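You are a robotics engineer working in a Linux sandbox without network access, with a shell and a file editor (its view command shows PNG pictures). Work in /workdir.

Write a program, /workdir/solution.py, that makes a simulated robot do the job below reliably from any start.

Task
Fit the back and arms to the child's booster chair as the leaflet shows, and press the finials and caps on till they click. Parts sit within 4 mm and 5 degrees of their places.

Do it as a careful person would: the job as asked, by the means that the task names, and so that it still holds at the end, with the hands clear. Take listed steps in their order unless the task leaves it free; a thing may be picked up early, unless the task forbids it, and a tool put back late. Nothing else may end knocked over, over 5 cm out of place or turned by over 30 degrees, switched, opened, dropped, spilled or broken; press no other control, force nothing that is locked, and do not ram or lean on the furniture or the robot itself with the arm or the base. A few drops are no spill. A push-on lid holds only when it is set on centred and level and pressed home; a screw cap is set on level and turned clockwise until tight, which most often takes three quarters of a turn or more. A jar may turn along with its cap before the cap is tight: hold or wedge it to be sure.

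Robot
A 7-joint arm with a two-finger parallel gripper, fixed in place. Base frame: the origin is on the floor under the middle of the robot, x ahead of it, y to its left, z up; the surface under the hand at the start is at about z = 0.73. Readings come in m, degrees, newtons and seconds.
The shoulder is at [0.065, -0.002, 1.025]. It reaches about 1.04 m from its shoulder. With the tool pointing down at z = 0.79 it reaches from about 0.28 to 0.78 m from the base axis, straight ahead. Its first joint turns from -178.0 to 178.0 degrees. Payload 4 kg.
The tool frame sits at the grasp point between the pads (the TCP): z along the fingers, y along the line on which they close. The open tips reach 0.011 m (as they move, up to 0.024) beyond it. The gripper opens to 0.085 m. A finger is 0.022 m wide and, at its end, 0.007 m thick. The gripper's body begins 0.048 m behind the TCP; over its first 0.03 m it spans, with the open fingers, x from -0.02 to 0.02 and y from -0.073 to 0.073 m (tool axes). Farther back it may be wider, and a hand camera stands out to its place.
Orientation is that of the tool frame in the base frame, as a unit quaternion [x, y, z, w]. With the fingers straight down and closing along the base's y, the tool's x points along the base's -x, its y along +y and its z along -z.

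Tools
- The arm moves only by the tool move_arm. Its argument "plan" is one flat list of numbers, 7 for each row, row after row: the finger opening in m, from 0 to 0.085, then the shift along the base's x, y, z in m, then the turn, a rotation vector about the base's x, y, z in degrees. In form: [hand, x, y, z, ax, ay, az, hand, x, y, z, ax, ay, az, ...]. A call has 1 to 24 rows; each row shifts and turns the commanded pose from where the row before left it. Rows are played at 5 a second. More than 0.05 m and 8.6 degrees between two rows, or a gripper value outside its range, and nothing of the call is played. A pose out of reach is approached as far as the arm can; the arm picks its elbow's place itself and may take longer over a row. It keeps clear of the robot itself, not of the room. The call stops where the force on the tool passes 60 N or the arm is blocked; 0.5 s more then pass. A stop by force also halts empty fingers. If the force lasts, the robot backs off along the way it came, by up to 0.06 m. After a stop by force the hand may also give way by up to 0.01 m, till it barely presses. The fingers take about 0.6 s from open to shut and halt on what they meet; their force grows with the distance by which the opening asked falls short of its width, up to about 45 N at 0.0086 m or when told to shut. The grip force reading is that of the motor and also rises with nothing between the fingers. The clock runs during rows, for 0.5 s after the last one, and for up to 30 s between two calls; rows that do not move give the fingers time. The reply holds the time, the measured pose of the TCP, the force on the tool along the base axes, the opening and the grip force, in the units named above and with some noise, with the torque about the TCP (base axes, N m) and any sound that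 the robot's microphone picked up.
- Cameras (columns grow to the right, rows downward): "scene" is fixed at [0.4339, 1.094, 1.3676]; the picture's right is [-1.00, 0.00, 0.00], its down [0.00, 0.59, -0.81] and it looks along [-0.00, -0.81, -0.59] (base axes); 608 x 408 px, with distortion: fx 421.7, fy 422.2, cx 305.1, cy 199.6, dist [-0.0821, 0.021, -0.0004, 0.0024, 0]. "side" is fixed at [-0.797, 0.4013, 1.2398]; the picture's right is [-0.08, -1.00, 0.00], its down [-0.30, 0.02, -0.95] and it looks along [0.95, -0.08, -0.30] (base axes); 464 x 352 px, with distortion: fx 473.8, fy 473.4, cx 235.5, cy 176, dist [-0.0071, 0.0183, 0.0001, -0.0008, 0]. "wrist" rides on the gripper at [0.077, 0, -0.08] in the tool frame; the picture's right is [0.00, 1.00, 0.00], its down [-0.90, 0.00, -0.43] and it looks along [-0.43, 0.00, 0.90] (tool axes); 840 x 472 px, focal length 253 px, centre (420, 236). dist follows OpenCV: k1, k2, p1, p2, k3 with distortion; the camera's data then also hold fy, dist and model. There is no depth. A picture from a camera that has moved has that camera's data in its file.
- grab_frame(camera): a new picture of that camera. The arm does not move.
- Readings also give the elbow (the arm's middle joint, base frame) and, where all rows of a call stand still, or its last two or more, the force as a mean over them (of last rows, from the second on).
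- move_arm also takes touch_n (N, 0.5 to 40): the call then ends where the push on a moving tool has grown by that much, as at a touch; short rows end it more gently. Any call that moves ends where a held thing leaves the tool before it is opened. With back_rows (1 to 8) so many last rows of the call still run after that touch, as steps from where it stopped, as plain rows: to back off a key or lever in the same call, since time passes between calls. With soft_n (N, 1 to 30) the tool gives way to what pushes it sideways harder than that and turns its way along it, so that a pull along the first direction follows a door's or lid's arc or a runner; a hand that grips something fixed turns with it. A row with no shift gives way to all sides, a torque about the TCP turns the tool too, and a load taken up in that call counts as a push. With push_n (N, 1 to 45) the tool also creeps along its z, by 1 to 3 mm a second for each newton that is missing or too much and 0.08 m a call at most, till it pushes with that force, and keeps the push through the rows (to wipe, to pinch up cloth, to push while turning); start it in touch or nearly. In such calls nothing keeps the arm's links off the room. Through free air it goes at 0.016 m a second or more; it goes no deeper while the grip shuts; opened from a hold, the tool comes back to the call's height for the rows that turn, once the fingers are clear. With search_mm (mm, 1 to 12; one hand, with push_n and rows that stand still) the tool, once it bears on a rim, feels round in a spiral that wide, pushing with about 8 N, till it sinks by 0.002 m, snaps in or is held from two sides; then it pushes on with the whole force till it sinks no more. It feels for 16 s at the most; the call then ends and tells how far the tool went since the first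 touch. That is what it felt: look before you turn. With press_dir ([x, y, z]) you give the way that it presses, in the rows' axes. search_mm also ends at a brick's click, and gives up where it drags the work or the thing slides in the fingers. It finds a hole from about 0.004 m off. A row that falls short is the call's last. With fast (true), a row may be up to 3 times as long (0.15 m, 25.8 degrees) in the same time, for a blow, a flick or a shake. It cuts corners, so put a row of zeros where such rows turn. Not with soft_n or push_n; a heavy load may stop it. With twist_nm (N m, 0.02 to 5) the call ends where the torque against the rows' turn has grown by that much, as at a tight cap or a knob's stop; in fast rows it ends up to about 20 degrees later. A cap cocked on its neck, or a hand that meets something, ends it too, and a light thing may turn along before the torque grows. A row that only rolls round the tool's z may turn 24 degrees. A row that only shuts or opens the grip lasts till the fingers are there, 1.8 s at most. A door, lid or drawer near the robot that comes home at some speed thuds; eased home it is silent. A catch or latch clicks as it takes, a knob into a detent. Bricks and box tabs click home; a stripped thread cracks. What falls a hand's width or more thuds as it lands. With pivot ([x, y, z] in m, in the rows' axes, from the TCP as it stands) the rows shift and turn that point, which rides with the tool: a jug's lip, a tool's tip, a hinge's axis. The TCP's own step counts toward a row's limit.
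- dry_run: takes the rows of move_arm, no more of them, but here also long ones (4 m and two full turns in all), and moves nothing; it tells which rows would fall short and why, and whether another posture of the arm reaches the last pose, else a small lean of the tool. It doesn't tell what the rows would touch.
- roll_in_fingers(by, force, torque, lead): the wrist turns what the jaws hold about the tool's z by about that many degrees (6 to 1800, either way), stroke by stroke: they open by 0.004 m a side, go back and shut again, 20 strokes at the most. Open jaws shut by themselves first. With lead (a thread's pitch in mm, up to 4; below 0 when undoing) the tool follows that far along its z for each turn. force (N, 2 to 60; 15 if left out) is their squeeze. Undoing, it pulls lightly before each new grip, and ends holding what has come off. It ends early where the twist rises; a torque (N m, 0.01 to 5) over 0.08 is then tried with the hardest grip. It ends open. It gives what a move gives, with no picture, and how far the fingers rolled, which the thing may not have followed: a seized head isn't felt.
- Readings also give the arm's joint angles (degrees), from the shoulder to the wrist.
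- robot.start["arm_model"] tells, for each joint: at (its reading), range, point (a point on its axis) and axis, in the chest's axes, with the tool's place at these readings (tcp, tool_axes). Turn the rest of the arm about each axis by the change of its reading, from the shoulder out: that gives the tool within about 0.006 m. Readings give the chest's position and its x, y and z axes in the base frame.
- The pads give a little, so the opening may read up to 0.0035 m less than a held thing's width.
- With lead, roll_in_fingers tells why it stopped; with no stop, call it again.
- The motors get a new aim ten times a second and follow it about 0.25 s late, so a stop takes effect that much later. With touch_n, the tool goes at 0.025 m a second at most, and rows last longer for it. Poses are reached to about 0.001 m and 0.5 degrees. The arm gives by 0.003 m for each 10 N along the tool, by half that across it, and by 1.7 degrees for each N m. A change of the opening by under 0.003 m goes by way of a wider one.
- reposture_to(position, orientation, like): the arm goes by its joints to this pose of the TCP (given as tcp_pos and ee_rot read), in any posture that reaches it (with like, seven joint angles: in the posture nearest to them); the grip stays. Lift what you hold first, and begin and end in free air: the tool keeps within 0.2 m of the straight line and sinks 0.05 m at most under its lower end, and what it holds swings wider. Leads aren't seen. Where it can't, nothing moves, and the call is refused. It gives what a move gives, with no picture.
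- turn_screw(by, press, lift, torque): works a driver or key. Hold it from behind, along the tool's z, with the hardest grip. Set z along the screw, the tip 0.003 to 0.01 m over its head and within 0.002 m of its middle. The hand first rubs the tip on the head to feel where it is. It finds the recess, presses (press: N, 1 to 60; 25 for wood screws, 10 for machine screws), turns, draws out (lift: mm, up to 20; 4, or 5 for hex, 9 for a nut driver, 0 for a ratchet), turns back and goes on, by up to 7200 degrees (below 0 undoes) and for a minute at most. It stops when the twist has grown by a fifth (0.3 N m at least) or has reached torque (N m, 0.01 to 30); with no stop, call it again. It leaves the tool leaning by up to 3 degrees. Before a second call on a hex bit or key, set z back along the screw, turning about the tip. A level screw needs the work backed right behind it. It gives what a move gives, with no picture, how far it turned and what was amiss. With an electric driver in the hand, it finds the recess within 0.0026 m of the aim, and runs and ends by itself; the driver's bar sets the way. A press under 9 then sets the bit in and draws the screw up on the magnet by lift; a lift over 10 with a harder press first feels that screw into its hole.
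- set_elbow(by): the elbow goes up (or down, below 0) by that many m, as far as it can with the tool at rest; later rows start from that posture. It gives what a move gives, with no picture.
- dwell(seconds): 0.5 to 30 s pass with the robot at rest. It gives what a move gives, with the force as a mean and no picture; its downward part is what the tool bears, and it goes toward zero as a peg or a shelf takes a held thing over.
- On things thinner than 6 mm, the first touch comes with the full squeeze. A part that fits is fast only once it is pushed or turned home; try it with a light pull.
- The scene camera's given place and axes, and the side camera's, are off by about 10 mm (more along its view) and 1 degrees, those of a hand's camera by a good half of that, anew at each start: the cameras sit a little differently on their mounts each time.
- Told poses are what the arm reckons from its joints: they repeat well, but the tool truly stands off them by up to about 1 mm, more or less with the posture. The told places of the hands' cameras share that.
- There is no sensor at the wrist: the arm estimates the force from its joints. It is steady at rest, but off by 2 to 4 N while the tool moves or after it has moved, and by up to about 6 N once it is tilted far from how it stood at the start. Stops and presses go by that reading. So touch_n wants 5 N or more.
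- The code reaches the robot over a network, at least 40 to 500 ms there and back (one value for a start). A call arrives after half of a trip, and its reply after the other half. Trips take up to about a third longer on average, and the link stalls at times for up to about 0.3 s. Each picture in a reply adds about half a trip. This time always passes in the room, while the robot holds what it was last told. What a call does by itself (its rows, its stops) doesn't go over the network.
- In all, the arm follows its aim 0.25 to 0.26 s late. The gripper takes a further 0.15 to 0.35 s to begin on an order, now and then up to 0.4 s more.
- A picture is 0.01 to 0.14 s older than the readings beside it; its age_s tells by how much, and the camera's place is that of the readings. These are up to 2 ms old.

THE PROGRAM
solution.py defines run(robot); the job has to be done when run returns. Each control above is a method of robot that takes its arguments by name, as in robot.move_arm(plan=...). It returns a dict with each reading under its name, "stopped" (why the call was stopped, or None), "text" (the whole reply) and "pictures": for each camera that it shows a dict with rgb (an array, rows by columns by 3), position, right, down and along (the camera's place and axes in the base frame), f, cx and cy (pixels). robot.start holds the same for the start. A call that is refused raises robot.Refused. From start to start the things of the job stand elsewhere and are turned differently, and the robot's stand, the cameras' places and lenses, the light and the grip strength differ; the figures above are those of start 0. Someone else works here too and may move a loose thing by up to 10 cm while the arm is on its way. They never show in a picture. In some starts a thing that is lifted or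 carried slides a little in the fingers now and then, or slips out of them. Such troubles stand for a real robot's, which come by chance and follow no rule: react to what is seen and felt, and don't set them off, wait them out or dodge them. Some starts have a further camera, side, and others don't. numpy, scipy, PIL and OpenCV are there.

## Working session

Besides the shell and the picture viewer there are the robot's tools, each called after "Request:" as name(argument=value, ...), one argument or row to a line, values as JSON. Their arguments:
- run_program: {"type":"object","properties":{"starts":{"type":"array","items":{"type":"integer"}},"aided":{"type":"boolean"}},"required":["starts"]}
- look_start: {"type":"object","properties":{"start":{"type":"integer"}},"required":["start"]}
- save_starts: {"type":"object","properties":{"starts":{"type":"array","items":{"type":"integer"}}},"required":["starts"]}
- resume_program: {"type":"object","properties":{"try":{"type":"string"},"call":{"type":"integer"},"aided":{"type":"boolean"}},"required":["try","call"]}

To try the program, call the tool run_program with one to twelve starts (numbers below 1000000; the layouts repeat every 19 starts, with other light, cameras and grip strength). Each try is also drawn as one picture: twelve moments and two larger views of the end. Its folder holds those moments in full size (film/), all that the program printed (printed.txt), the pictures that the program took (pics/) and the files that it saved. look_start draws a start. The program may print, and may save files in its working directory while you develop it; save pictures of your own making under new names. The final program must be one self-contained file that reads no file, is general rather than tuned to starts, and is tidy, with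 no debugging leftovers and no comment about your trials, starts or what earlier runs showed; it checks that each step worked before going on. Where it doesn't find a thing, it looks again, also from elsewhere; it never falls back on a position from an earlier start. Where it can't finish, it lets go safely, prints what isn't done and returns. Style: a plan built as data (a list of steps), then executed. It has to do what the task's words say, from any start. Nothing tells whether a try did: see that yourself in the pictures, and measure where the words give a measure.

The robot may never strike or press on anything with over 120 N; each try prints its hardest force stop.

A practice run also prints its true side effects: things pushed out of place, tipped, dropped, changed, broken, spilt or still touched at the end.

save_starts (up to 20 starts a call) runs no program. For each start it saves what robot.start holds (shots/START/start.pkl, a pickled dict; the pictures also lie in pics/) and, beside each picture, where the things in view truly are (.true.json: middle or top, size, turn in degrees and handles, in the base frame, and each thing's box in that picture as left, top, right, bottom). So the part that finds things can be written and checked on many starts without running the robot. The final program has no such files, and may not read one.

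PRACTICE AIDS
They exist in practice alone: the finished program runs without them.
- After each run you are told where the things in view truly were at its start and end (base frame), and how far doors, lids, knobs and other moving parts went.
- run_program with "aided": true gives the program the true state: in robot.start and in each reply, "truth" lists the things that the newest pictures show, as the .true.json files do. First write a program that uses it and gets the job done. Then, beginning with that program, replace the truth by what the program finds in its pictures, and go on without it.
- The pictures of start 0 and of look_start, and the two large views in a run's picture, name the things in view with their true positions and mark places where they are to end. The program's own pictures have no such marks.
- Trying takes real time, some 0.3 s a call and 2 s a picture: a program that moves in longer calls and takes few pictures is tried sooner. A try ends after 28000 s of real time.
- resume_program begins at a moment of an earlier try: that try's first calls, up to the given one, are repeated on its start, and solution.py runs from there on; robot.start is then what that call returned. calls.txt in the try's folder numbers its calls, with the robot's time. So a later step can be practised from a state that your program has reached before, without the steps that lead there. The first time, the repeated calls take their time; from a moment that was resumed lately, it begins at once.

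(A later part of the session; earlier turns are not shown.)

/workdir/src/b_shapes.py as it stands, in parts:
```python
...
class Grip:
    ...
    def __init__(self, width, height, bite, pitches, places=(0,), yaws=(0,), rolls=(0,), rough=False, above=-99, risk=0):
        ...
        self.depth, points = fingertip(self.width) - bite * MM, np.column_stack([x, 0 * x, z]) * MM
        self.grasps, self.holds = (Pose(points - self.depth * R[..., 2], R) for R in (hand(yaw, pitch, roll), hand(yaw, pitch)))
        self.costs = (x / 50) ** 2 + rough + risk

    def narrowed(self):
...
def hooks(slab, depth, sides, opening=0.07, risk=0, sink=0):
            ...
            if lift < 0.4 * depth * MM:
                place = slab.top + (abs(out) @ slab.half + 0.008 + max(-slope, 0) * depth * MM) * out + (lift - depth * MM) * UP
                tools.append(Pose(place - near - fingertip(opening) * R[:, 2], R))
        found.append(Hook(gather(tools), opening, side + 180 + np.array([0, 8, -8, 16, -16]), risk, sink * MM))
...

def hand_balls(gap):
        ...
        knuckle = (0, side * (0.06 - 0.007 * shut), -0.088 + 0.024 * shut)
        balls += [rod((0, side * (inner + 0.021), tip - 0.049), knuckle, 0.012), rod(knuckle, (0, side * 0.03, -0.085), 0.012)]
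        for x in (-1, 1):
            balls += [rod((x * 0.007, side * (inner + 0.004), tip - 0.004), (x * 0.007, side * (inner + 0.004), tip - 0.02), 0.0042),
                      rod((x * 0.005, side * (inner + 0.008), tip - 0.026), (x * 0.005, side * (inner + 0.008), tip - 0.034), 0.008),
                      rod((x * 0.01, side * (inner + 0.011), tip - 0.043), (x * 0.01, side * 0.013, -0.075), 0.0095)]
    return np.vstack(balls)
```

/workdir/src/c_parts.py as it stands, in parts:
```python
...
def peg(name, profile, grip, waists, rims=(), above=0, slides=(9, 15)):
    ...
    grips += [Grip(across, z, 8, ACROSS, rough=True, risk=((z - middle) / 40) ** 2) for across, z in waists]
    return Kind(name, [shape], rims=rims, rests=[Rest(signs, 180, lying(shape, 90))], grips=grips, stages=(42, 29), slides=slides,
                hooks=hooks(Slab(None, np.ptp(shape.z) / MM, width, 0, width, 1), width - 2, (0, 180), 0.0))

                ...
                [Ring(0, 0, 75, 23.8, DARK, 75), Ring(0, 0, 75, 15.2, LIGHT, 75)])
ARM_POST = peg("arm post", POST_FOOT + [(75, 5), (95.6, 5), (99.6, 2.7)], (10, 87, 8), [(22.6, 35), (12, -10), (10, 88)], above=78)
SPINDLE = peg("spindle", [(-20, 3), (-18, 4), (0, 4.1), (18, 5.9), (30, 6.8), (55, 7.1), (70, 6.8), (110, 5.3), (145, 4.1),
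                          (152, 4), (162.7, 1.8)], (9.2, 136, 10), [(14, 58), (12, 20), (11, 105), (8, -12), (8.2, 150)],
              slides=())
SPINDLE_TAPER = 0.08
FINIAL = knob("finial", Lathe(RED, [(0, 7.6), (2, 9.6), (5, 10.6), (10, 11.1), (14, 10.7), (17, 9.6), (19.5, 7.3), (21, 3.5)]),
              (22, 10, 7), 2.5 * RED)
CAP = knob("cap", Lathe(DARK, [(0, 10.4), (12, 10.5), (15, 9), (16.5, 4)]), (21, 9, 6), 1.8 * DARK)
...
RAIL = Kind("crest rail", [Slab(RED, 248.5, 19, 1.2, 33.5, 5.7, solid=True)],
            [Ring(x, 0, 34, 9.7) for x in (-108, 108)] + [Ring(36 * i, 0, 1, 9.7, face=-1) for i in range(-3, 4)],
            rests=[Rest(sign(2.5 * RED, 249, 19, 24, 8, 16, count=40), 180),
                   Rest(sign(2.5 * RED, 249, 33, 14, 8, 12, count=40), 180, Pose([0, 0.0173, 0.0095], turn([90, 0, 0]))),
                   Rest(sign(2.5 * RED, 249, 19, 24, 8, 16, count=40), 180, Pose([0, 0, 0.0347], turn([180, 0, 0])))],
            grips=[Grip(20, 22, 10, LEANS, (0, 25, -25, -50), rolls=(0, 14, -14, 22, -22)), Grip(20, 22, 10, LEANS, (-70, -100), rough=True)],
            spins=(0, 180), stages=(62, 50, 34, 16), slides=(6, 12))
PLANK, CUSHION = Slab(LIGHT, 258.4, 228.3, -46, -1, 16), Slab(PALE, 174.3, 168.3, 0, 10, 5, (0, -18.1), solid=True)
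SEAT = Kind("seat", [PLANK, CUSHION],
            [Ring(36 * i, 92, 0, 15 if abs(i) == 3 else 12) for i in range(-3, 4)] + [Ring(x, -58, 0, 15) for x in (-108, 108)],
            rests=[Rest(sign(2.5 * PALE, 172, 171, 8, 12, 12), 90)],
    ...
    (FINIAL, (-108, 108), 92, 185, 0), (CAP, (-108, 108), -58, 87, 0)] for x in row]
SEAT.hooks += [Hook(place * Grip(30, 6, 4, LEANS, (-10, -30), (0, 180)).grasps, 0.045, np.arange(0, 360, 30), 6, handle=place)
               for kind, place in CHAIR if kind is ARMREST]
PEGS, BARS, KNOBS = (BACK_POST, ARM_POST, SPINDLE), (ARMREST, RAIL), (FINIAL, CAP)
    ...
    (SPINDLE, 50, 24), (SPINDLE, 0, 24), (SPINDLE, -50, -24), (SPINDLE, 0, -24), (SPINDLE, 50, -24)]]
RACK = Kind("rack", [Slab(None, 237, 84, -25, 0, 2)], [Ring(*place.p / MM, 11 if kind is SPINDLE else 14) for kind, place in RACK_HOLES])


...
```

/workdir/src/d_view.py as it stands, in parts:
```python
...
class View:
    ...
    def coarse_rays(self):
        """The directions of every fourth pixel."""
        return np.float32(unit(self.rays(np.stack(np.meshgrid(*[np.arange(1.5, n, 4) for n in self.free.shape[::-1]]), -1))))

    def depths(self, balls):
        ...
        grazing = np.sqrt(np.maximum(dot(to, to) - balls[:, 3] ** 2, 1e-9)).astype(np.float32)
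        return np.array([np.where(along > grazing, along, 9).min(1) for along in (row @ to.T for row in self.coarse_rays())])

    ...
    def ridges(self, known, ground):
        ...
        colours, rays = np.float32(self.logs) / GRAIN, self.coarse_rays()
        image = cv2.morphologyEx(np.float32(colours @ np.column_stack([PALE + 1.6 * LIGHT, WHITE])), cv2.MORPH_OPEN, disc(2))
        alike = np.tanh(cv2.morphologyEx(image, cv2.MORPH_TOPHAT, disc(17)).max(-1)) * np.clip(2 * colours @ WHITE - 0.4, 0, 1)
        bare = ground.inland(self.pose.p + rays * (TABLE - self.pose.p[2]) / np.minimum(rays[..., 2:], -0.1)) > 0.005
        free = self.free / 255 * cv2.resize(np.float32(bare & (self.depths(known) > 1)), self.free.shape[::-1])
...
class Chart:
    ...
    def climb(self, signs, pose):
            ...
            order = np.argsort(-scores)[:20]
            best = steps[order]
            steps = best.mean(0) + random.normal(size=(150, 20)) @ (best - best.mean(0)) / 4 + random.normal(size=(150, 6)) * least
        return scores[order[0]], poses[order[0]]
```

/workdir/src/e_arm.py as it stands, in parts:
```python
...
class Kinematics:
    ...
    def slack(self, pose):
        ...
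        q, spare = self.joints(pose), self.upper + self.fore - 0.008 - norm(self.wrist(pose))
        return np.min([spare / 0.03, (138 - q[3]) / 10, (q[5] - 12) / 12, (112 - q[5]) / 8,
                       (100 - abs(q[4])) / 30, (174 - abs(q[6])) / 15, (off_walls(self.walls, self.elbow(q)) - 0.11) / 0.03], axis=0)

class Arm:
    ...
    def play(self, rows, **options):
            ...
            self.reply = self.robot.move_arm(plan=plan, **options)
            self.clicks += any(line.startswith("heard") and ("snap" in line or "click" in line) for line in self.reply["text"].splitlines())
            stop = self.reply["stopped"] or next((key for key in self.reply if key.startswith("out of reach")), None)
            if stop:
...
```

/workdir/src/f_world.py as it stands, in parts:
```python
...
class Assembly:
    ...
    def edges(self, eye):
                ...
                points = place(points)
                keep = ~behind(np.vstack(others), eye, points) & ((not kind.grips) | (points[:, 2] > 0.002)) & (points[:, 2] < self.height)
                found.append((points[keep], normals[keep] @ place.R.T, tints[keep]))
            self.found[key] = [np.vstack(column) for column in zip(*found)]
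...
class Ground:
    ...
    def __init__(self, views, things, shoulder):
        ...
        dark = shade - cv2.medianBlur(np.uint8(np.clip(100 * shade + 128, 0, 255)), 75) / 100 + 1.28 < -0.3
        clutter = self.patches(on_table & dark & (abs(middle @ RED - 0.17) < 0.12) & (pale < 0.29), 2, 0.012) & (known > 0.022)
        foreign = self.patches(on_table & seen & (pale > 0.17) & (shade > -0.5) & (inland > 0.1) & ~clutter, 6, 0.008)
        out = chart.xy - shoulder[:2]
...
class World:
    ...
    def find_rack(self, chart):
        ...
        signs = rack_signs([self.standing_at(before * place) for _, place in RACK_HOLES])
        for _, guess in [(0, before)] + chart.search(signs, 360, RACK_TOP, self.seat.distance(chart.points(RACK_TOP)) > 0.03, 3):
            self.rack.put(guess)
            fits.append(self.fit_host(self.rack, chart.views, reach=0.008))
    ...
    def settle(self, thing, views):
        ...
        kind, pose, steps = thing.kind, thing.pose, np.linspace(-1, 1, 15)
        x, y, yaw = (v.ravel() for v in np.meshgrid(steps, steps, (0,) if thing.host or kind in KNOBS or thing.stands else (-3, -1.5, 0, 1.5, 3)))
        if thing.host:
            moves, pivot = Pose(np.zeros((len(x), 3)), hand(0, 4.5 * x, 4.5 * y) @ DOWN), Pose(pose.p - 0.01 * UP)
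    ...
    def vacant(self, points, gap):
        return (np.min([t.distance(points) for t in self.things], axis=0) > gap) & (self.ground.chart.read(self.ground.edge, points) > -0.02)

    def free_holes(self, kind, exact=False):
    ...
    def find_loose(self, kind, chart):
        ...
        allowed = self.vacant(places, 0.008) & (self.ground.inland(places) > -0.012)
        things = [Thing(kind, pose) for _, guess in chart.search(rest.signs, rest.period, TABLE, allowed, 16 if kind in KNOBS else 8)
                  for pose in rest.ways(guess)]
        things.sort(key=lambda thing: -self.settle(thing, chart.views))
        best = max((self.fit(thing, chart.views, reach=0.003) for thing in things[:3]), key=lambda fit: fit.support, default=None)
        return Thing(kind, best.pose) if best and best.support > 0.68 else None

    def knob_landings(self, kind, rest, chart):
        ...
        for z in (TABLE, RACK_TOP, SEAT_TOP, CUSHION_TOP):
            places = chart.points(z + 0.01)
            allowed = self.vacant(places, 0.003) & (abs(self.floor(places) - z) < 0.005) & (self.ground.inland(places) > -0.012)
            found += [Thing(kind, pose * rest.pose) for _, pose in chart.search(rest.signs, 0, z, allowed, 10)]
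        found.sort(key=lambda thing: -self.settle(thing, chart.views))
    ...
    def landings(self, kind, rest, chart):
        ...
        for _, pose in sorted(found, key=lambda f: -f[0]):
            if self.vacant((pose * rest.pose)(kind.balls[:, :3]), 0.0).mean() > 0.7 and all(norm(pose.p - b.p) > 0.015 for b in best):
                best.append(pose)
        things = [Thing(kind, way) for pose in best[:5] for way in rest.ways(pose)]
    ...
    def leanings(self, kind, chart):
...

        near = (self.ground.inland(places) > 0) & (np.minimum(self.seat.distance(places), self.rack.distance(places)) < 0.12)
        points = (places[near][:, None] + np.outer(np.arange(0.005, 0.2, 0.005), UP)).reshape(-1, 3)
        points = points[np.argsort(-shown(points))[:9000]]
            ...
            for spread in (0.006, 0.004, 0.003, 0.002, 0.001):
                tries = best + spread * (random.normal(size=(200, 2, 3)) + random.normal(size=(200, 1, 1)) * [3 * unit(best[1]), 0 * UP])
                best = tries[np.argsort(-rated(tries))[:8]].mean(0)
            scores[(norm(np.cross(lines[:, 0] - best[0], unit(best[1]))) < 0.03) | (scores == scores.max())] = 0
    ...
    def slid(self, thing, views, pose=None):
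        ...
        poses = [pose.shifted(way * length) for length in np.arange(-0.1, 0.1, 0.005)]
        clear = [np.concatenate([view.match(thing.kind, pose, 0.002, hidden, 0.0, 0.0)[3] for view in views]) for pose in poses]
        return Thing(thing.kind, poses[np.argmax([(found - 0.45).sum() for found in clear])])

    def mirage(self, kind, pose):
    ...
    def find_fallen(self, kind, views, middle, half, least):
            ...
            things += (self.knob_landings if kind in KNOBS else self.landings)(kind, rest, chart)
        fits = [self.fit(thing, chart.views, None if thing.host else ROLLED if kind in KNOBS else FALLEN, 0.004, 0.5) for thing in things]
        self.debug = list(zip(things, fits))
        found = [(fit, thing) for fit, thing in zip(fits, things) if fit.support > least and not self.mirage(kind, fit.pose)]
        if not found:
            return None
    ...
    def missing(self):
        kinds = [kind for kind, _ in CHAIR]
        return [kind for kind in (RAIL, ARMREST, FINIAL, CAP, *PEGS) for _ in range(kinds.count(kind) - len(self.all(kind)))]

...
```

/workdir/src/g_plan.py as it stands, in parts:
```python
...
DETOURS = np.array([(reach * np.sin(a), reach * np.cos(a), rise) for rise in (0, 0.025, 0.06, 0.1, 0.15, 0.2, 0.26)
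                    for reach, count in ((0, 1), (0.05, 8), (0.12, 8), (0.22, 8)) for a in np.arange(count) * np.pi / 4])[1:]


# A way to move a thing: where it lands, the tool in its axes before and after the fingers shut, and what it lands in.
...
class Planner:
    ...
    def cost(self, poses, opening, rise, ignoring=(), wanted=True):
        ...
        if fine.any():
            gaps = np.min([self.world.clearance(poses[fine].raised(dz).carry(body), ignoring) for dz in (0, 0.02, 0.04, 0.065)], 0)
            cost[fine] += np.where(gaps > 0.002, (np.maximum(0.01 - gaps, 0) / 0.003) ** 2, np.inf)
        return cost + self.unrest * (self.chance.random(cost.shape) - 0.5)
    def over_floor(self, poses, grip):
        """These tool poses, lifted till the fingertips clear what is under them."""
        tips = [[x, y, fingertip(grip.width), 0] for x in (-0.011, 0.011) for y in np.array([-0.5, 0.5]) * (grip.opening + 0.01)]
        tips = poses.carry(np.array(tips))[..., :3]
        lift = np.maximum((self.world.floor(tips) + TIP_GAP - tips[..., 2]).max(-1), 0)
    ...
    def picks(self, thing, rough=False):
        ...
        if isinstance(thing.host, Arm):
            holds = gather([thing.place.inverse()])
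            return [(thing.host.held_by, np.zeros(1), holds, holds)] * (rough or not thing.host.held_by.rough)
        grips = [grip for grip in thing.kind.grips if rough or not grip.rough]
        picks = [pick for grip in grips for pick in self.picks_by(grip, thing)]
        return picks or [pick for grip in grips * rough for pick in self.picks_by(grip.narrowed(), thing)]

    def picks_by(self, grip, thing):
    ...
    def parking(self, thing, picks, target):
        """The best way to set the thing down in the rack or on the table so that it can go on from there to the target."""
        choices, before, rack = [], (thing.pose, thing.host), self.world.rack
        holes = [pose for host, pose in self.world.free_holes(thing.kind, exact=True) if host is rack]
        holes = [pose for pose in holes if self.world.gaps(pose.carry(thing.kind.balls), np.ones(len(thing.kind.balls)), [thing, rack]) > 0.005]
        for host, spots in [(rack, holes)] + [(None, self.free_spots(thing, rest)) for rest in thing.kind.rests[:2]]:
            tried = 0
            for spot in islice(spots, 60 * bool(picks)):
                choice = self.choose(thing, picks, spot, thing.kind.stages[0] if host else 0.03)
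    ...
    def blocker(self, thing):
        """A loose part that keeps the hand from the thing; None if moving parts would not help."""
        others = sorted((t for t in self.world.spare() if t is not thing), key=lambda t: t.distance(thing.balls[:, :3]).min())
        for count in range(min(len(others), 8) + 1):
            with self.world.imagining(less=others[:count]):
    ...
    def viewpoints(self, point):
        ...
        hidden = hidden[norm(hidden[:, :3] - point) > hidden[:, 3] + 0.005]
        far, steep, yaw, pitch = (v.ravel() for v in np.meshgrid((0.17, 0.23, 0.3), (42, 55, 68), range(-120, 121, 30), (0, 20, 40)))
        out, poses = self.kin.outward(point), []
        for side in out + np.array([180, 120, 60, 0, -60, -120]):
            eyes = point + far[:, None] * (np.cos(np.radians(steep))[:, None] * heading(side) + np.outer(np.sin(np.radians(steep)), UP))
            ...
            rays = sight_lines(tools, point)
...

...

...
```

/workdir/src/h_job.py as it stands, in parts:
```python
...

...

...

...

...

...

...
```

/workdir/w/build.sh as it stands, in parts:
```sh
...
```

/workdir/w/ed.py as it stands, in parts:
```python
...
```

```bash
cd /workdir/w; cat > e9.py <<'EOF'
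from ed import *
# shapes
sub(B,'''        self.grasps, self.holds = (Pose(points - self.depth * R[..., 2], R) for R in (hand(yaw, pitch, roll), hand(yaw, pitch)))
''','''        self.grasps, self.holds = (Pose(points - self.depth * R[..., 2], R)
                                   for R in (hand(yaw, pitch, roll), hand(yaw, pitch)))
''')
sub(B,'''                place = slab.top + (abs(out) @ slab.half + 0.008 + max(-slope, 0) * depth * MM) * out + (lift - depth * MM) * UP
''','''                reach = abs(out) @ slab.half + 0.008 + max(-slope, 0) * depth * MM
                place = slab.top + reach * out + (lift - depth * MM) * UP
''')
cut(B,'''        balls += [rod((0, side * (inner + 0.021)''','''    return np.vstack(balls)''','''        balls += [rod((0, side * (inner + 0.021), tip - 0.049), knuckle, 0.012),
                  rod(knuckle, (0, side * 0.03, -0.085), 0.012)]
        pad, stem, root = side * (inner + np.array([0.004, 0.008, 0.011]))
        for x in (-1, 1):
            balls += [rod((x * 0.007, pad, tip - 0.004), (x * 0.007, pad, tip - 0.02), 0.0042),
                      rod((x * 0.005, stem, tip - 0.026), (x * 0.005, stem, tip - 0.034), 0.008),
                      rod((x * 0.01, root, tip - 0.043), (x * 0.01, side * 0.013, -0.075), 0.0095)]
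''')
# kit
sub(C,'''    return Kind(name, [shape], rims=rims, rests=[Rest(signs, 180, lying(shape, 90))], grips=grips, stages=(42, 29), slides=slides,
                hooks=hooks(Slab(None, np.ptp(shape.z) / MM, width, 0, width, 1), width - 2, (0, 180), 0.0))''',
'''    ends = hooks(Slab(None, np.ptp(shape.z) / MM, width, 0, width, 1), width - 2, (0, 180), 0.0)
    return Kind(name, [shape], rims=rims, rests=[Rest(signs, 180, lying(shape, 90))], grips=grips, hooks=ends,
                stages=(42, 29), slides=slides)''')
sub(C,'''(99.6, 2.7)], (10, 87, 8), [(22.6''','''(99.6, 2.7)],
               (10, 87, 8), [(22.6''')
sub(C,'''(145, 4.1),
                          (152, 4), (162.7, 1.8)], (9.2, 136, 10), [(14, 58), (12, 20), (11, 105), (8, -12), (8.2, 150)],
              slides=())''','''(145, 4.1),
                          (152, 4), (162.7, 1.8)],
              (9.2, 136, 10), [(14, 58), (12, 20), (11, 105), (8, -12), (8.2, 150)], slides=())''')
sub(C,'''(17, 9.6), (19.5, 7.3), (21, 3.5)]),
              (22, 10, 7), 2.5 * RED)''','''(17, 9.6), (19.5, 7.3),
                                    (21, 3.5)]), (22, 10, 7), 2.5 * RED)''')
sub(C,'''22, -22)), Grip(20, 22, 10, LEANS, (-70''','''22, -22)),
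                   Grip(20, 22, 10, LEANS, (-70''')
sub(C,'''for i in range(-3, 4)] + [Ring(x, -58''','''for i in range(-3, 4)]
            + [Ring(x, -58''')
sub(C,'''SEAT.hooks += [Hook(place * Grip(30, 6, 4, LEANS, (-10, -30), (0, 180)).grasps, 0.045, np.arange(0, 360, 30), 6, handle=place)
''','''HANDLE = Grip(30, 6, 4, LEANS, (-10, -30), (0, 180))
SEAT.hooks += [Hook(place * HANDLE.grasps, 0.045, np.arange(0, 360, 30), 6, handle=place)
''')
sub(C,'''-25, 0, 2)], [Ring(*place.p''','''-25, 0, 2)],
            [Ring(*place.p''')
# view
sub(D,'''        return np.float32(unit(self.rays(np.stack(np.meshgrid(*[np.arange(1.5, n, 4) for n in self.free.shape[::-1]]), -1))))''',
'''        pixels = np.stack(np.meshgrid(*[np.arange(1.5, n, 4) for n in self.free.shape[::-1]]), -1)
        return np.float32(unit(self.rays(pixels)))''')
sub(D,'''        return np.array([np.where(along > grazing, along, 9).min(1) for along in (row @ to.T for row in self.coarse_rays())])''',
'''        rows = (rays @ to.T for rays in self.coarse_rays())
        return np.array([np.where(along > grazing, along, 9).min(1) for along in rows])''')
sub(D,'''        image = cv2.morphologyEx(np.float32(colours @ np.column_stack([PALE + 1.6 * LIGHT, WHITE])), cv2.MORPH_OPEN, disc(2))
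        alike = np.tanh(cv2.morphologyEx(image, cv2.MORPH_TOPHAT, disc(17)).max(-1)) * np.clip(2 * colours @ WHITE - 0.4, 0, 1)
''','''        image = np.float32(colours @ np.column_stack([PALE + 1.6 * LIGHT, WHITE]))
        narrow = cv2.morphologyEx(cv2.morphologyEx(image, cv2.MORPH_OPEN, disc(2)), cv2.MORPH_TOPHAT, disc(17))
        alike = np.tanh(narrow.max(-1)) * np.clip(2 * colours @ WHITE - 0.4, 0, 1)
''')
sub(D,'''            best = steps[order]
            steps = best.mean(0) + random.normal(size=(150, 20)) @ (best - best.mean(0)) / 4 + random.normal(size=(150, 6)) * least
''','''            best, mean = steps[order], steps[order].mean(0)
            steps = mean + random.normal(size=(150, 20)) @ (best - mean) / 4 + random.normal(size=(150, 6)) * least
''')
# arm
sub(E,'''        return np.min([spare / 0.03, (138 - q[3]) / 10, (q[5] - 12) / 12, (112 - q[5]) / 8,
                       (100 - abs(q[4])) / 30, (174 - abs(q[6])) / 15, (off_walls(self.walls, self.elbow(q)) - 0.11) / 0.03], axis=0)''',
'''        return np.min([spare / 0.03, (138 - q[3]) / 10, (q[5] - 12) / 12, (112 - q[5]) / 8, (100 - abs(q[4])) / 30,
                       (174 - abs(q[6])) / 15, (off_walls(self.walls, self.elbow(q)) - 0.11) / 0.03], axis=0)''')
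sub(E,'''            self.clicks += any(line.startswith("heard") and ("snap" in line or "click" in line) for line in self.reply["text"].splitlines())
''','''            sounds = [line for line in self.reply["text"].splitlines() if line.startswith("heard")]
            self.clicks += any("snap" in sound or "click" in sound for sound in sounds)
''')
# world
sub(F,'''                keep = ~behind(np.vstack(others), eye, points) & ((not kind.grips) | (points[:, 2] > 0.002)) & (points[:, 2] < self.height)
''','''                lowest = 0.002 if kind.grips else -np.inf
                keep = ~behind(np.vstack(others), eye, points) & (points[:, 2] > lowest) & (points[:, 2] < self.height)
''')
sub(F,'''        clutter = self.patches(on_table & dark & (abs(middle @ RED - 0.17) < 0.12) & (pale < 0.29), 2, 0.012) & (known > 0.022)
''','''        brown = (abs(middle @ RED - 0.17) < 0.12) & (pale < 0.29)
        clutter = self.patches(on_table & dark & brown, 2, 0.012) & (known > 0.022)
''')
sub(F,'''        for _, guess in [(0, before)] + chart.search(signs, 360, RACK_TOP, self.seat.distance(chart.points(RACK_TOP)) > 0.03, 3):
''','''        off_seat = self.seat.distance(chart.points(RACK_TOP)) > 0.03
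        for _, guess in [(0, before)] + chart.search(signs, 360, RACK_TOP, off_seat, 3):
''')
sub(F,'''        x, y, yaw = (v.ravel() for v in np.meshgrid(steps, steps, (0,) if thing.host or kind in KNOBS or thing.stands else (-3, -1.5, 0, 1.5, 3)))
''','''        yaws = (0,) if thing.host or kind in KNOBS or thing.stands else (-3, -1.5, 0, 1.5, 3)
        x, y, yaw = (v.ravel() for v in np.meshgrid(steps, steps, yaws))
''')
sub(F,'''        return (np.min([t.distance(points) for t in self.things], axis=0) > gap) & (self.ground.chart.read(self.ground.edge, points) > -0.02)
''','''        on_table = self.ground.chart.read(self.ground.edge, points) > -0.02
        return on_table & (np.min([t.distance(points) for t in self.things], axis=0) > gap)
''')
sub(F,'''        things = [Thing(kind, pose) for _, guess in chart.search(rest.signs, rest.period, TABLE, allowed, 16 if kind in KNOBS else 8)
                  for pose in rest.ways(guess)]
''','''        guesses = chart.search(rest.signs, rest.period, TABLE, allowed, 16 if kind in KNOBS else 8)
        things = [Thing(kind, pose) for _, guess in guesses for pose in rest.ways(guess)]
''')
sub(F,'''        best = max((self.fit(thing, chart.views, reach=0.003) for thing in things[:3]), key=lambda fit: fit.support, default=None)
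''','''        fits = [self.fit(thing, chart.views, reach=0.003) for thing in things[:3]]
        best = max(fits, key=lambda fit: fit.support, default=None)
''')
sub(F,'''            allowed = self.vacant(places, 0.003) & (abs(self.floor(places) - z) < 0.005) & (self.ground.inland(places) > -0.012)
''','''            level = abs(self.floor(places) - z) < 0.005
            allowed = level & self.vacant(places, 0.003) & (self.ground.inland(places) > -0.012)
''')
sub(F,'''            places = chart.points(z + 0.01)
            found += [chart.climb(rest.signs, pose) for _, pose in chart.search(rest.signs, rest.period, z, self.vacant(places, 0.0), 4)]
''','''            guesses = chart.search(rest.signs, rest.period, z, self.vacant(chart.points(z + 0.01), 0.0), 4)
            found += [chart.climb(rest.signs, pose) for _, pose in guesses]
''')
sub(F,'''            if self.vacant((pose * rest.pose)(kind.balls[:, :3]), 0.0).mean() > 0.7 and all(norm(pose.p - b.p) > 0.015 for b in best):
''','''            has_room = self.vacant((pose * rest.pose)(kind.balls[:, :3]), 0.0).mean() > 0.7
            if has_room and all(norm(pose.p - other.p) > 0.015 for other in best):
''')
sub(F,'''        near = (self.ground.inland(places) > 0) & (np.minimum(self.seat.distance(places), self.rack.distance(places)) < 0.12)
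''','''        near = np.minimum(self.seat.distance(places), self.rack.distance(places)) < 0.12
        near &= self.ground.inland(places) > 0
''')
sub(F,'''                tries = best + spread * (random.normal(size=(200, 2, 3)) + random.normal(size=(200, 1, 1)) * [3 * unit(best[1]), 0 * UP])
''','''                jitter, slide = random.normal(size=(200, 2, 3)), random.normal(size=(200, 1, 1))
                tries = best + spread * (jitter + slide * [3 * unit(best[1]), 0 * UP])
''')
sub(F,'''        clear = [np.concatenate([view.match(thing.kind, pose, 0.002, hidden, 0.0, 0.0)[3] for view in views]) for pose in poses]
''','''        clear = [np.concatenate([view.match(thing.kind, pose, 0.002, hidden, 0.0, 0.0)[3] for view in views])
                 for pose in poses]
''')
sub(F,'''        fits = [self.fit(thing, chart.views, None if thing.host else ROLLED if kind in KNOBS else FALLEN, 0.004, 0.5) for thing in things]
        self.debug = list(zip(things, fits))
        found = [(fit, thing) for fit, thing in zip(fits, things) if fit.support > least and not self.mirage(kind, fit.pose)]
''','''        doubt = ROLLED if kind in KNOBS else FALLEN
        fits = [(self.fit(thing, chart.views, None if thing.host else doubt, 0.004, 0.5), thing) for thing in things]
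        found = [(fit, thing) for fit, thing in fits if fit.support > least and not self.mirage(kind, fit.pose)]
''')
sub(F,'''        return [kind for kind in (RAIL, ARMREST, FINIAL, CAP, *PEGS) for _ in range(kinds.count(kind) - len(self.all(kind)))]''',
'''        return [kind for kind in (RAIL, ARMREST, *KNOBS, *PEGS) for _ in range(kinds.count(kind) - len(self.all(kind)))]''')
# plan
sub(G,'''                    for reach, count in ((0, 1), (0.05, 8), (0.12, 8), (0.22, 8)) for a in np.arange(count) * np.pi / 4])[1:]
''','''                    for reach, count in ((0, 1), (0.05, 8), (0.12, 8), (0.22, 8))
                    for a in np.arange(count) * np.pi / 4])[1:]
''')
sub(G,'''            gaps = np.min([self.world.clearance(poses[fine].raised(dz).carry(body), ignoring) for dz in (0, 0.02, 0.04, 0.065)], 0)
''','''            stops = (poses[fine].raised(dz) for dz in (0, 0.02, 0.04, 0.065))
            gaps = np.min([self.world.clearance(stop.carry(body), ignoring) for stop in stops], axis=0)
''')
sub(G,'''        tips = [[x, y, fingertip(grip.width), 0] for x in (-0.011, 0.011) for y in np.array([-0.5, 0.5]) * (grip.opening + 0.01)]
''','''        half = grip.opening / 2 + 0.005
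        tips = [[x, y, fingertip(grip.width), 0] for x in (-0.011, 0.011) for y in (-half, half)]
''')
sub(G,'''        choices, before, rack = [], (thing.pose, thing.host), self.world.rack
        holes = [pose for host, pose in self.world.free_holes(thing.kind, exact=True) if host is rack]
        holes = [pose for pose in holes if self.world.gaps(pose.carry(thing.kind.balls), np.ones(len(thing.kind.balls)), [thing, rack]) > 0.005]
''','''        if not picks:
            return NO_WAY
        choices, before, rack, balls = [], (thing.pose, thing.host), self.world.rack, thing.kind.balls
        holes = [pose for host, pose in self.world.free_holes(thing.kind, exact=True)
                 if host is rack and self.world.gaps(pose.carry(balls), np.ones(len(balls)), [thing, rack]) > 0.005]
''')
sub(G,'islice(spots, 60 * bool(picks))','islice(spots, 60)')
sub(G,'''        others = sorted((t for t in self.world.spare() if t is not thing), key=lambda t: t.distance(thing.balls[:, :3]).min())
''','''        others = [t for t in self.world.spare() if t is not thing]
        others.sort(key=lambda t: t.distance(thing.balls[:, :3]).min())
''')
sub(G,'''        far, steep, yaw, pitch = (v.ravel() for v in np.meshgrid((0.17, 0.23, 0.3), (42, 55, 68), range(-120, 121, 30), (0, 20, 40)))
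        out, poses = self.kin.outward(point), []
''','''        body_off_camera = body[norm(body[:, :3] - CAMERA) > body[:, 3] + 0.02] + [0, 0, 0, 0.008]
        grid = np.meshgrid((0.17, 0.23, 0.3), (42, 55, 68), range(-120, 121, 30), (0, 20, 40))
        far, steep, yaw, pitch = (v.ravel() for v in grid)
        level, height = far * np.cos(np.radians(steep)), far * np.sin(np.radians(steep))
        out, poses = self.kin.outward(point), []
''')
sub(G,'''            eyes = point + far[:, None] * (np.cos(np.radians(steep))[:, None] * heading(side) + np.outer(np.sin(np.radians(steep)), UP))
''','''            eyes = point + np.outer(level, heading(side)) + np.outer(height, UP)
''')
sub(G,'''            wanted &= ~behind(body[norm(body[:, :3] - CAMERA) > body[:, 3] + 0.02] + [0, 0, 0, 0.008], CAMERA, CAMERA + rays)
            wanted &= ~behind(hidden, point, eyes)
''','''            wanted &= ~behind(body_off_camera, CAMERA, CAMERA + rays) & ~behind(hidden, point, eyes)
''')
sub(G,'''            poses += [tools[np.where(wanted, costs, np.inf).argmin()]] * bool(wanted.any())
''','''            if wanted.any():
                poses.append(tools[np.where(wanted, costs, np.inf).argmin()])
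''')
sub(G,'''            tools = [(nearer * place * kind.spins[None] * kind.grips[0].holds[:, None], kind.stages[0]) for kind, place in places]
''','''            tools = [(nearer * place * kind.spins[None] * kind.grips[0].holds[:, None], kind.stages[0])
                     for kind, place in places]
''')
sub(G,'''                yield [first] + [a[i]] * bool(i) + [b[j]] * bool(j) + [last]
''','''                yield [first, *(vias[k] for vias, k in ((a, i), (b, j)) if k > 0), last]
''')
sub(G,'''            holds = gather([thing.place.inverse()])
            return [(thing.host.held_by, np.zeros(1), holds, holds)] * (rough or not thing.host.held_by.rough)
        grips = [grip for grip in thing.kind.grips if rough or not grip.rough]
        picks = [pick for grip in grips for pick in self.picks_by(grip, thing)]
        return picks or [pick for grip in grips * rough for pick in self.picks_by(grip.narrowed(), thing)]
''','''            grip, holds = thing.host.held_by, gather([thing.place.inverse()])
            return [(grip, np.zeros(1), holds, holds)] if rough or not grip.rough else []
        grips = [grip for grip in thing.kind.grips if rough or not grip.rough]
        picks = [pick for grip in grips for pick in self.picks_by(grip, thing)]
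        if rough and not picks:
            return [pick for grip in grips for pick in self.picks_by(grip.narrowed(), thing)]
        return picks
''')
# job
sub(H,'''(20, 0.55, 1.08, 0, 30, 0), (22''','''
            (20, 0.55, 1.08, 0, 30, 0), (22''')
sub(H,'(-17, 0.55, 1.08, 0, 30, 0), \n','(-17, 0.55, 1.08, 0, 30, 0),\n')
sub(H,'''        behind_seat = apart(thing.middle, self.kin.shoulder) > apart(seat.pose.p, self.kin.shoulder) + 0.1
        return self.shift(lambda: planner.freeing(thing)) or (behind_seat and self.shift(lambda: planner.drawing(seat, 0.06)))
''','''        behind_seat = apart(thing.middle, self.kin.shoulder) > apart(seat.pose.p, self.kin.shoulder) + 0.1
        if self.shift(lambda: planner.freeing(thing)):
            return True
        return behind_seat and self.shift(lambda: planner.drawing(seat, 0.06))
''')
sub(H,'''        """Puts right how the part sits in the fingers: it may have swung by up to widest, or slid down by one of the slides."""''',
'''        """Puts right how the part sits in the fingers: it may have swung by up to widest, or slid down as in slides."""''')
cut(H,'''            fit = Fit(kind.in_hand, guess''','''        if fit.support > 0.25:''','''            doubt = np.maximum(play, [0, 0, 0.0025, 0, 0, 0]) if slide else play
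            fit = Fit(kind.in_hand, guess, [view], doubt, 0.003, hiders, floor, frame=pads, shade=shade)
            unlikely = 7 if slide else 3 + abs(swing) / 5 if swing else 0
            return (fit.support - 0.35) * fit.count - unlikely, fit, slide

        swings = [side * swing for swing in SWINGS for side in (1, -1) if swing <= widest and kind not in KNOBS]
        guesses = [rated(slide, 0) for slide in (0, *slides)] + [rated(0, swing) for swing in swings]
        _, fit, slide = max(guesses, key=lambda guess: guess[0])
''')
sub(H,'''        pads, hiders, swung = tool * Pose(PADS), self.world.hiders(held), turn_between(self.hold.R, held.place.R)[1]
''','''        pads, hiders, swung = tool * Pose(PADS), self.world.hiders(held), turn_between(self.hold.R, held.place.R)[1]
        shade = 1.0 if kind in PEGS else 0.5
''')
sub(H,'''            held.put(Fit(Outline(Foot(kind.solids[0])), held.pose, [view], FOOT_PLAY, 0.004, hiders, frame=pads).pose, self.arm)
''','''            foot = Fit(Outline(Foot(kind.solids[0])), held.pose, [view], FOOT_PLAY, 0.004, hiders, frame=pads)
            held.put(foot.pose, self.arm)
''')
sub(H,'''            lifted = [held.pose.raised(0.003)] * peg + [target.raised(lift + 0.003), target.raised(max(stages[stage], lift + 0.003))]
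''','''            lifted = [held.pose.raised(0.003)] if peg else []
            lifted += [target.raised(lift + 0.003), target.raised(max(stages[stage], lift + 0.003))]
''')
sub(H,'''        if thing.kind in KNOBS and arm.clicks == clicks and arm.clicks <= sum(t.fitted for t in self.world.things if t.kind in KNOBS):
''','''        clicked_before = clicks > sum(t.fitted for t in self.world.things if t.kind in KNOBS)
        if thing.kind in KNOBS and arm.clicks == clicks and not clicked_before:
''')
sub(H,'''        return fit.score > least and norm(fit.pose(thing.kind.middle) - target(thing.kind.middle)) < 0.004 and fit.pose.lean < 4
''','''        off = norm(fit.pose(thing.kind.middle) - target(thing.kind.middle))
        return fit.score > least and off < 0.004 and fit.pose.lean < 4
''')
sub(H,'''            target, spare = world.seat.pose * place, sorted(world.spare(kind), key=lambda t: apart(t.middle, self.kin.shoulder))
            for things in ([self.held], ) if self.held else ([t for t in spare if t.host is not world.rack], spare):
''','''            target = world.seat.pose * place
            spare = sorted(world.spare(kind), key=lambda t: apart(t.middle, self.kin.shoulder))
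            for things in [[self.held]] if self.held else [[t for t in spare if t.host is not world.rack], spare]:
''')
# survey: looks again from elsewhere
cut(H,'''    def survey(self):''','''        out, radius = kin.outward(seat)''','''    def spot_seat(self):
        """Roughly where the seat is; for as long as no camera shows it, the hand turns to other sides."""
        arm, shoulder = self.arm, self.kin.shoulder
        for side in (None, 0, 40, -40):
            if side is not None:
                arm.face(side)
            found = []
            for name in self.robot.start["pictures"]:
                view = self.look() if name == "wrist" else View(arm.picture(name))
                chart = Chart([view], shoulder, 0.95, 0.008)
                found += chart.search(*SEAT.rests[0][:2], SEAT_TOP, abs(apart(chart.xy, shoulder) - 0.65) < 0.3, 1)
            if found:
                return max(found, key=lambda f: f[0])[1].p
        raise Trouble("the seat was not found")

    def survey(self):
        """Finds the seat, the table round it and all the parts."""
        arm, world, kin = self.arm, self.world, self.kin
        world.forget()
        seat = self.spot_seat()
''')
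sub(H,'''        for thing in world.guests(world.seat):
            fit = world.fit(thing, views''','''        if not views:
            raise Trouble("there is no way to a place to look from")
        for thing in world.guests(world.seat):
            fit = world.fit(thing, views''')
sub(H,'''        with suppress(Trouble):
            self.back_off()''','''        with suppress(Trouble, self.robot.Refused):
            self.back_off()''')
sub('w/tail.py','''        if name == 'find_fallen': dlog(''','''        if name == 'find_fallen' and 0: dlog(''')
EOF
python3 e9.py && cd .. && w/build.sh && awk 'length > 124 {print FILENAME":"FNR": "length": "$0}' src/*.py; sed -n 12,22p src/h_job.py; cat w/plan_t.py | head -40; cat w/stat.py
```

```text
  2176 total
ON_RIM = 0.0185

# Places to look from, as polar poses with the bearing counted from the seat's.
OVERVIEW = [(-20, 0.41, 1.08, 0, 15, 0), (-17, 0.55, 1.08, 0, 30, 0),
            (20, 0.55, 1.08, 0, 30, 0), (22, 0.41, 1.08, 0, 15, 0)]
LOOKOUTS = [OVERVIEW + [(0, 0.6, 1.05, -70, 0, 0)],
            [(side, 0.45, 1.03, 0, 0, 0) for side in (50, 25, 0, -20, -38)],
            [(side, 0.7, 1.06, 0, 25, 0) for side in (-22, -8, 8, 24, 40)]]

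# Where to try next after a miss: offsets toward the camera and across (m).
PECKS = np.array([(0, 0), (0, 0), (1.5, 0), (-1.5, 0), (0, 1.5), (0, -1.5), (3, 0), (-3, 0),
from lib import *
class Sim(Fitter):
    def __init__(s,W,K):
        s.world,s.kin,s.planner=W,K,Planner(W,K); s.log=[]; s.costs=[]; s.arm=FakeArm()
    def take(s,c):
        if c.cost>9 or c.thing.kind is RAIL: s.log.append(f'{c.thing.kind.name[:6]} {c.cost:.0f} {np.round(s.kin.polar(c.thing.pose*c.grasp)[[3,4,5]]).astype(int)}')
    def set_down(s,c):
        c.thing.put(c.target,c.host)
        if c.host is not s.world.seat: s.log.append('park '+c.thing.kind.name[:3])
    def verify(s,t): t.fitted=True
    def shove(s,c):
        d=c.target.p-c.thing.pose.p; s.log.append(f'shove {c.thing.kind.name} {norm(d)*1000:.0f}@{wrap(bearing(d)-s.kin.outward(c.thing.pose.p)):.0f} r{c.grip.risk} c{c.cost:.0f}'); c.thing.put(c.target)
if __name__=='__main__':
  for n in [int(a) for a in sys.argv[1:]] or range(19):
    W,K=world_of(n); S=Sim(W,K); t=time.time()
    try:
        S.draw_seat_near(); S.lay_out()
        for k,p in CHAIR:
            if W.spare(k): S.fit(k,p)
    except Trouble as e: S.log.append('!!'+str(e))
    print(n,f'{time.time()-t:.0f}s','; '.join(S.log),flush=True)
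import sys,glob,re
for d in sorted(glob.glob(f'/workdir/runs/{sys.argv[1]}_*')):
    L=open(d+'/dev.txt').read().splitlines()
    c=lambda s: sum(s in l for l in L)
    print(d.split('/')[-1], 'take',c('== take'),'lower',c('== lower'),'rearr',c('== rearrange'),'pull',c('== shove'),'search',c('== search'),'close',c('== look_closely'),'push',c('== push_home'),'drop',c('FORCED'),'pics',c(' PIC '),'|',L[-1][:11])
    for i,l in enumerate(L):
        if '!! ' in l and '!! ' not in L[i-1]: print('    ',l[:130])
```

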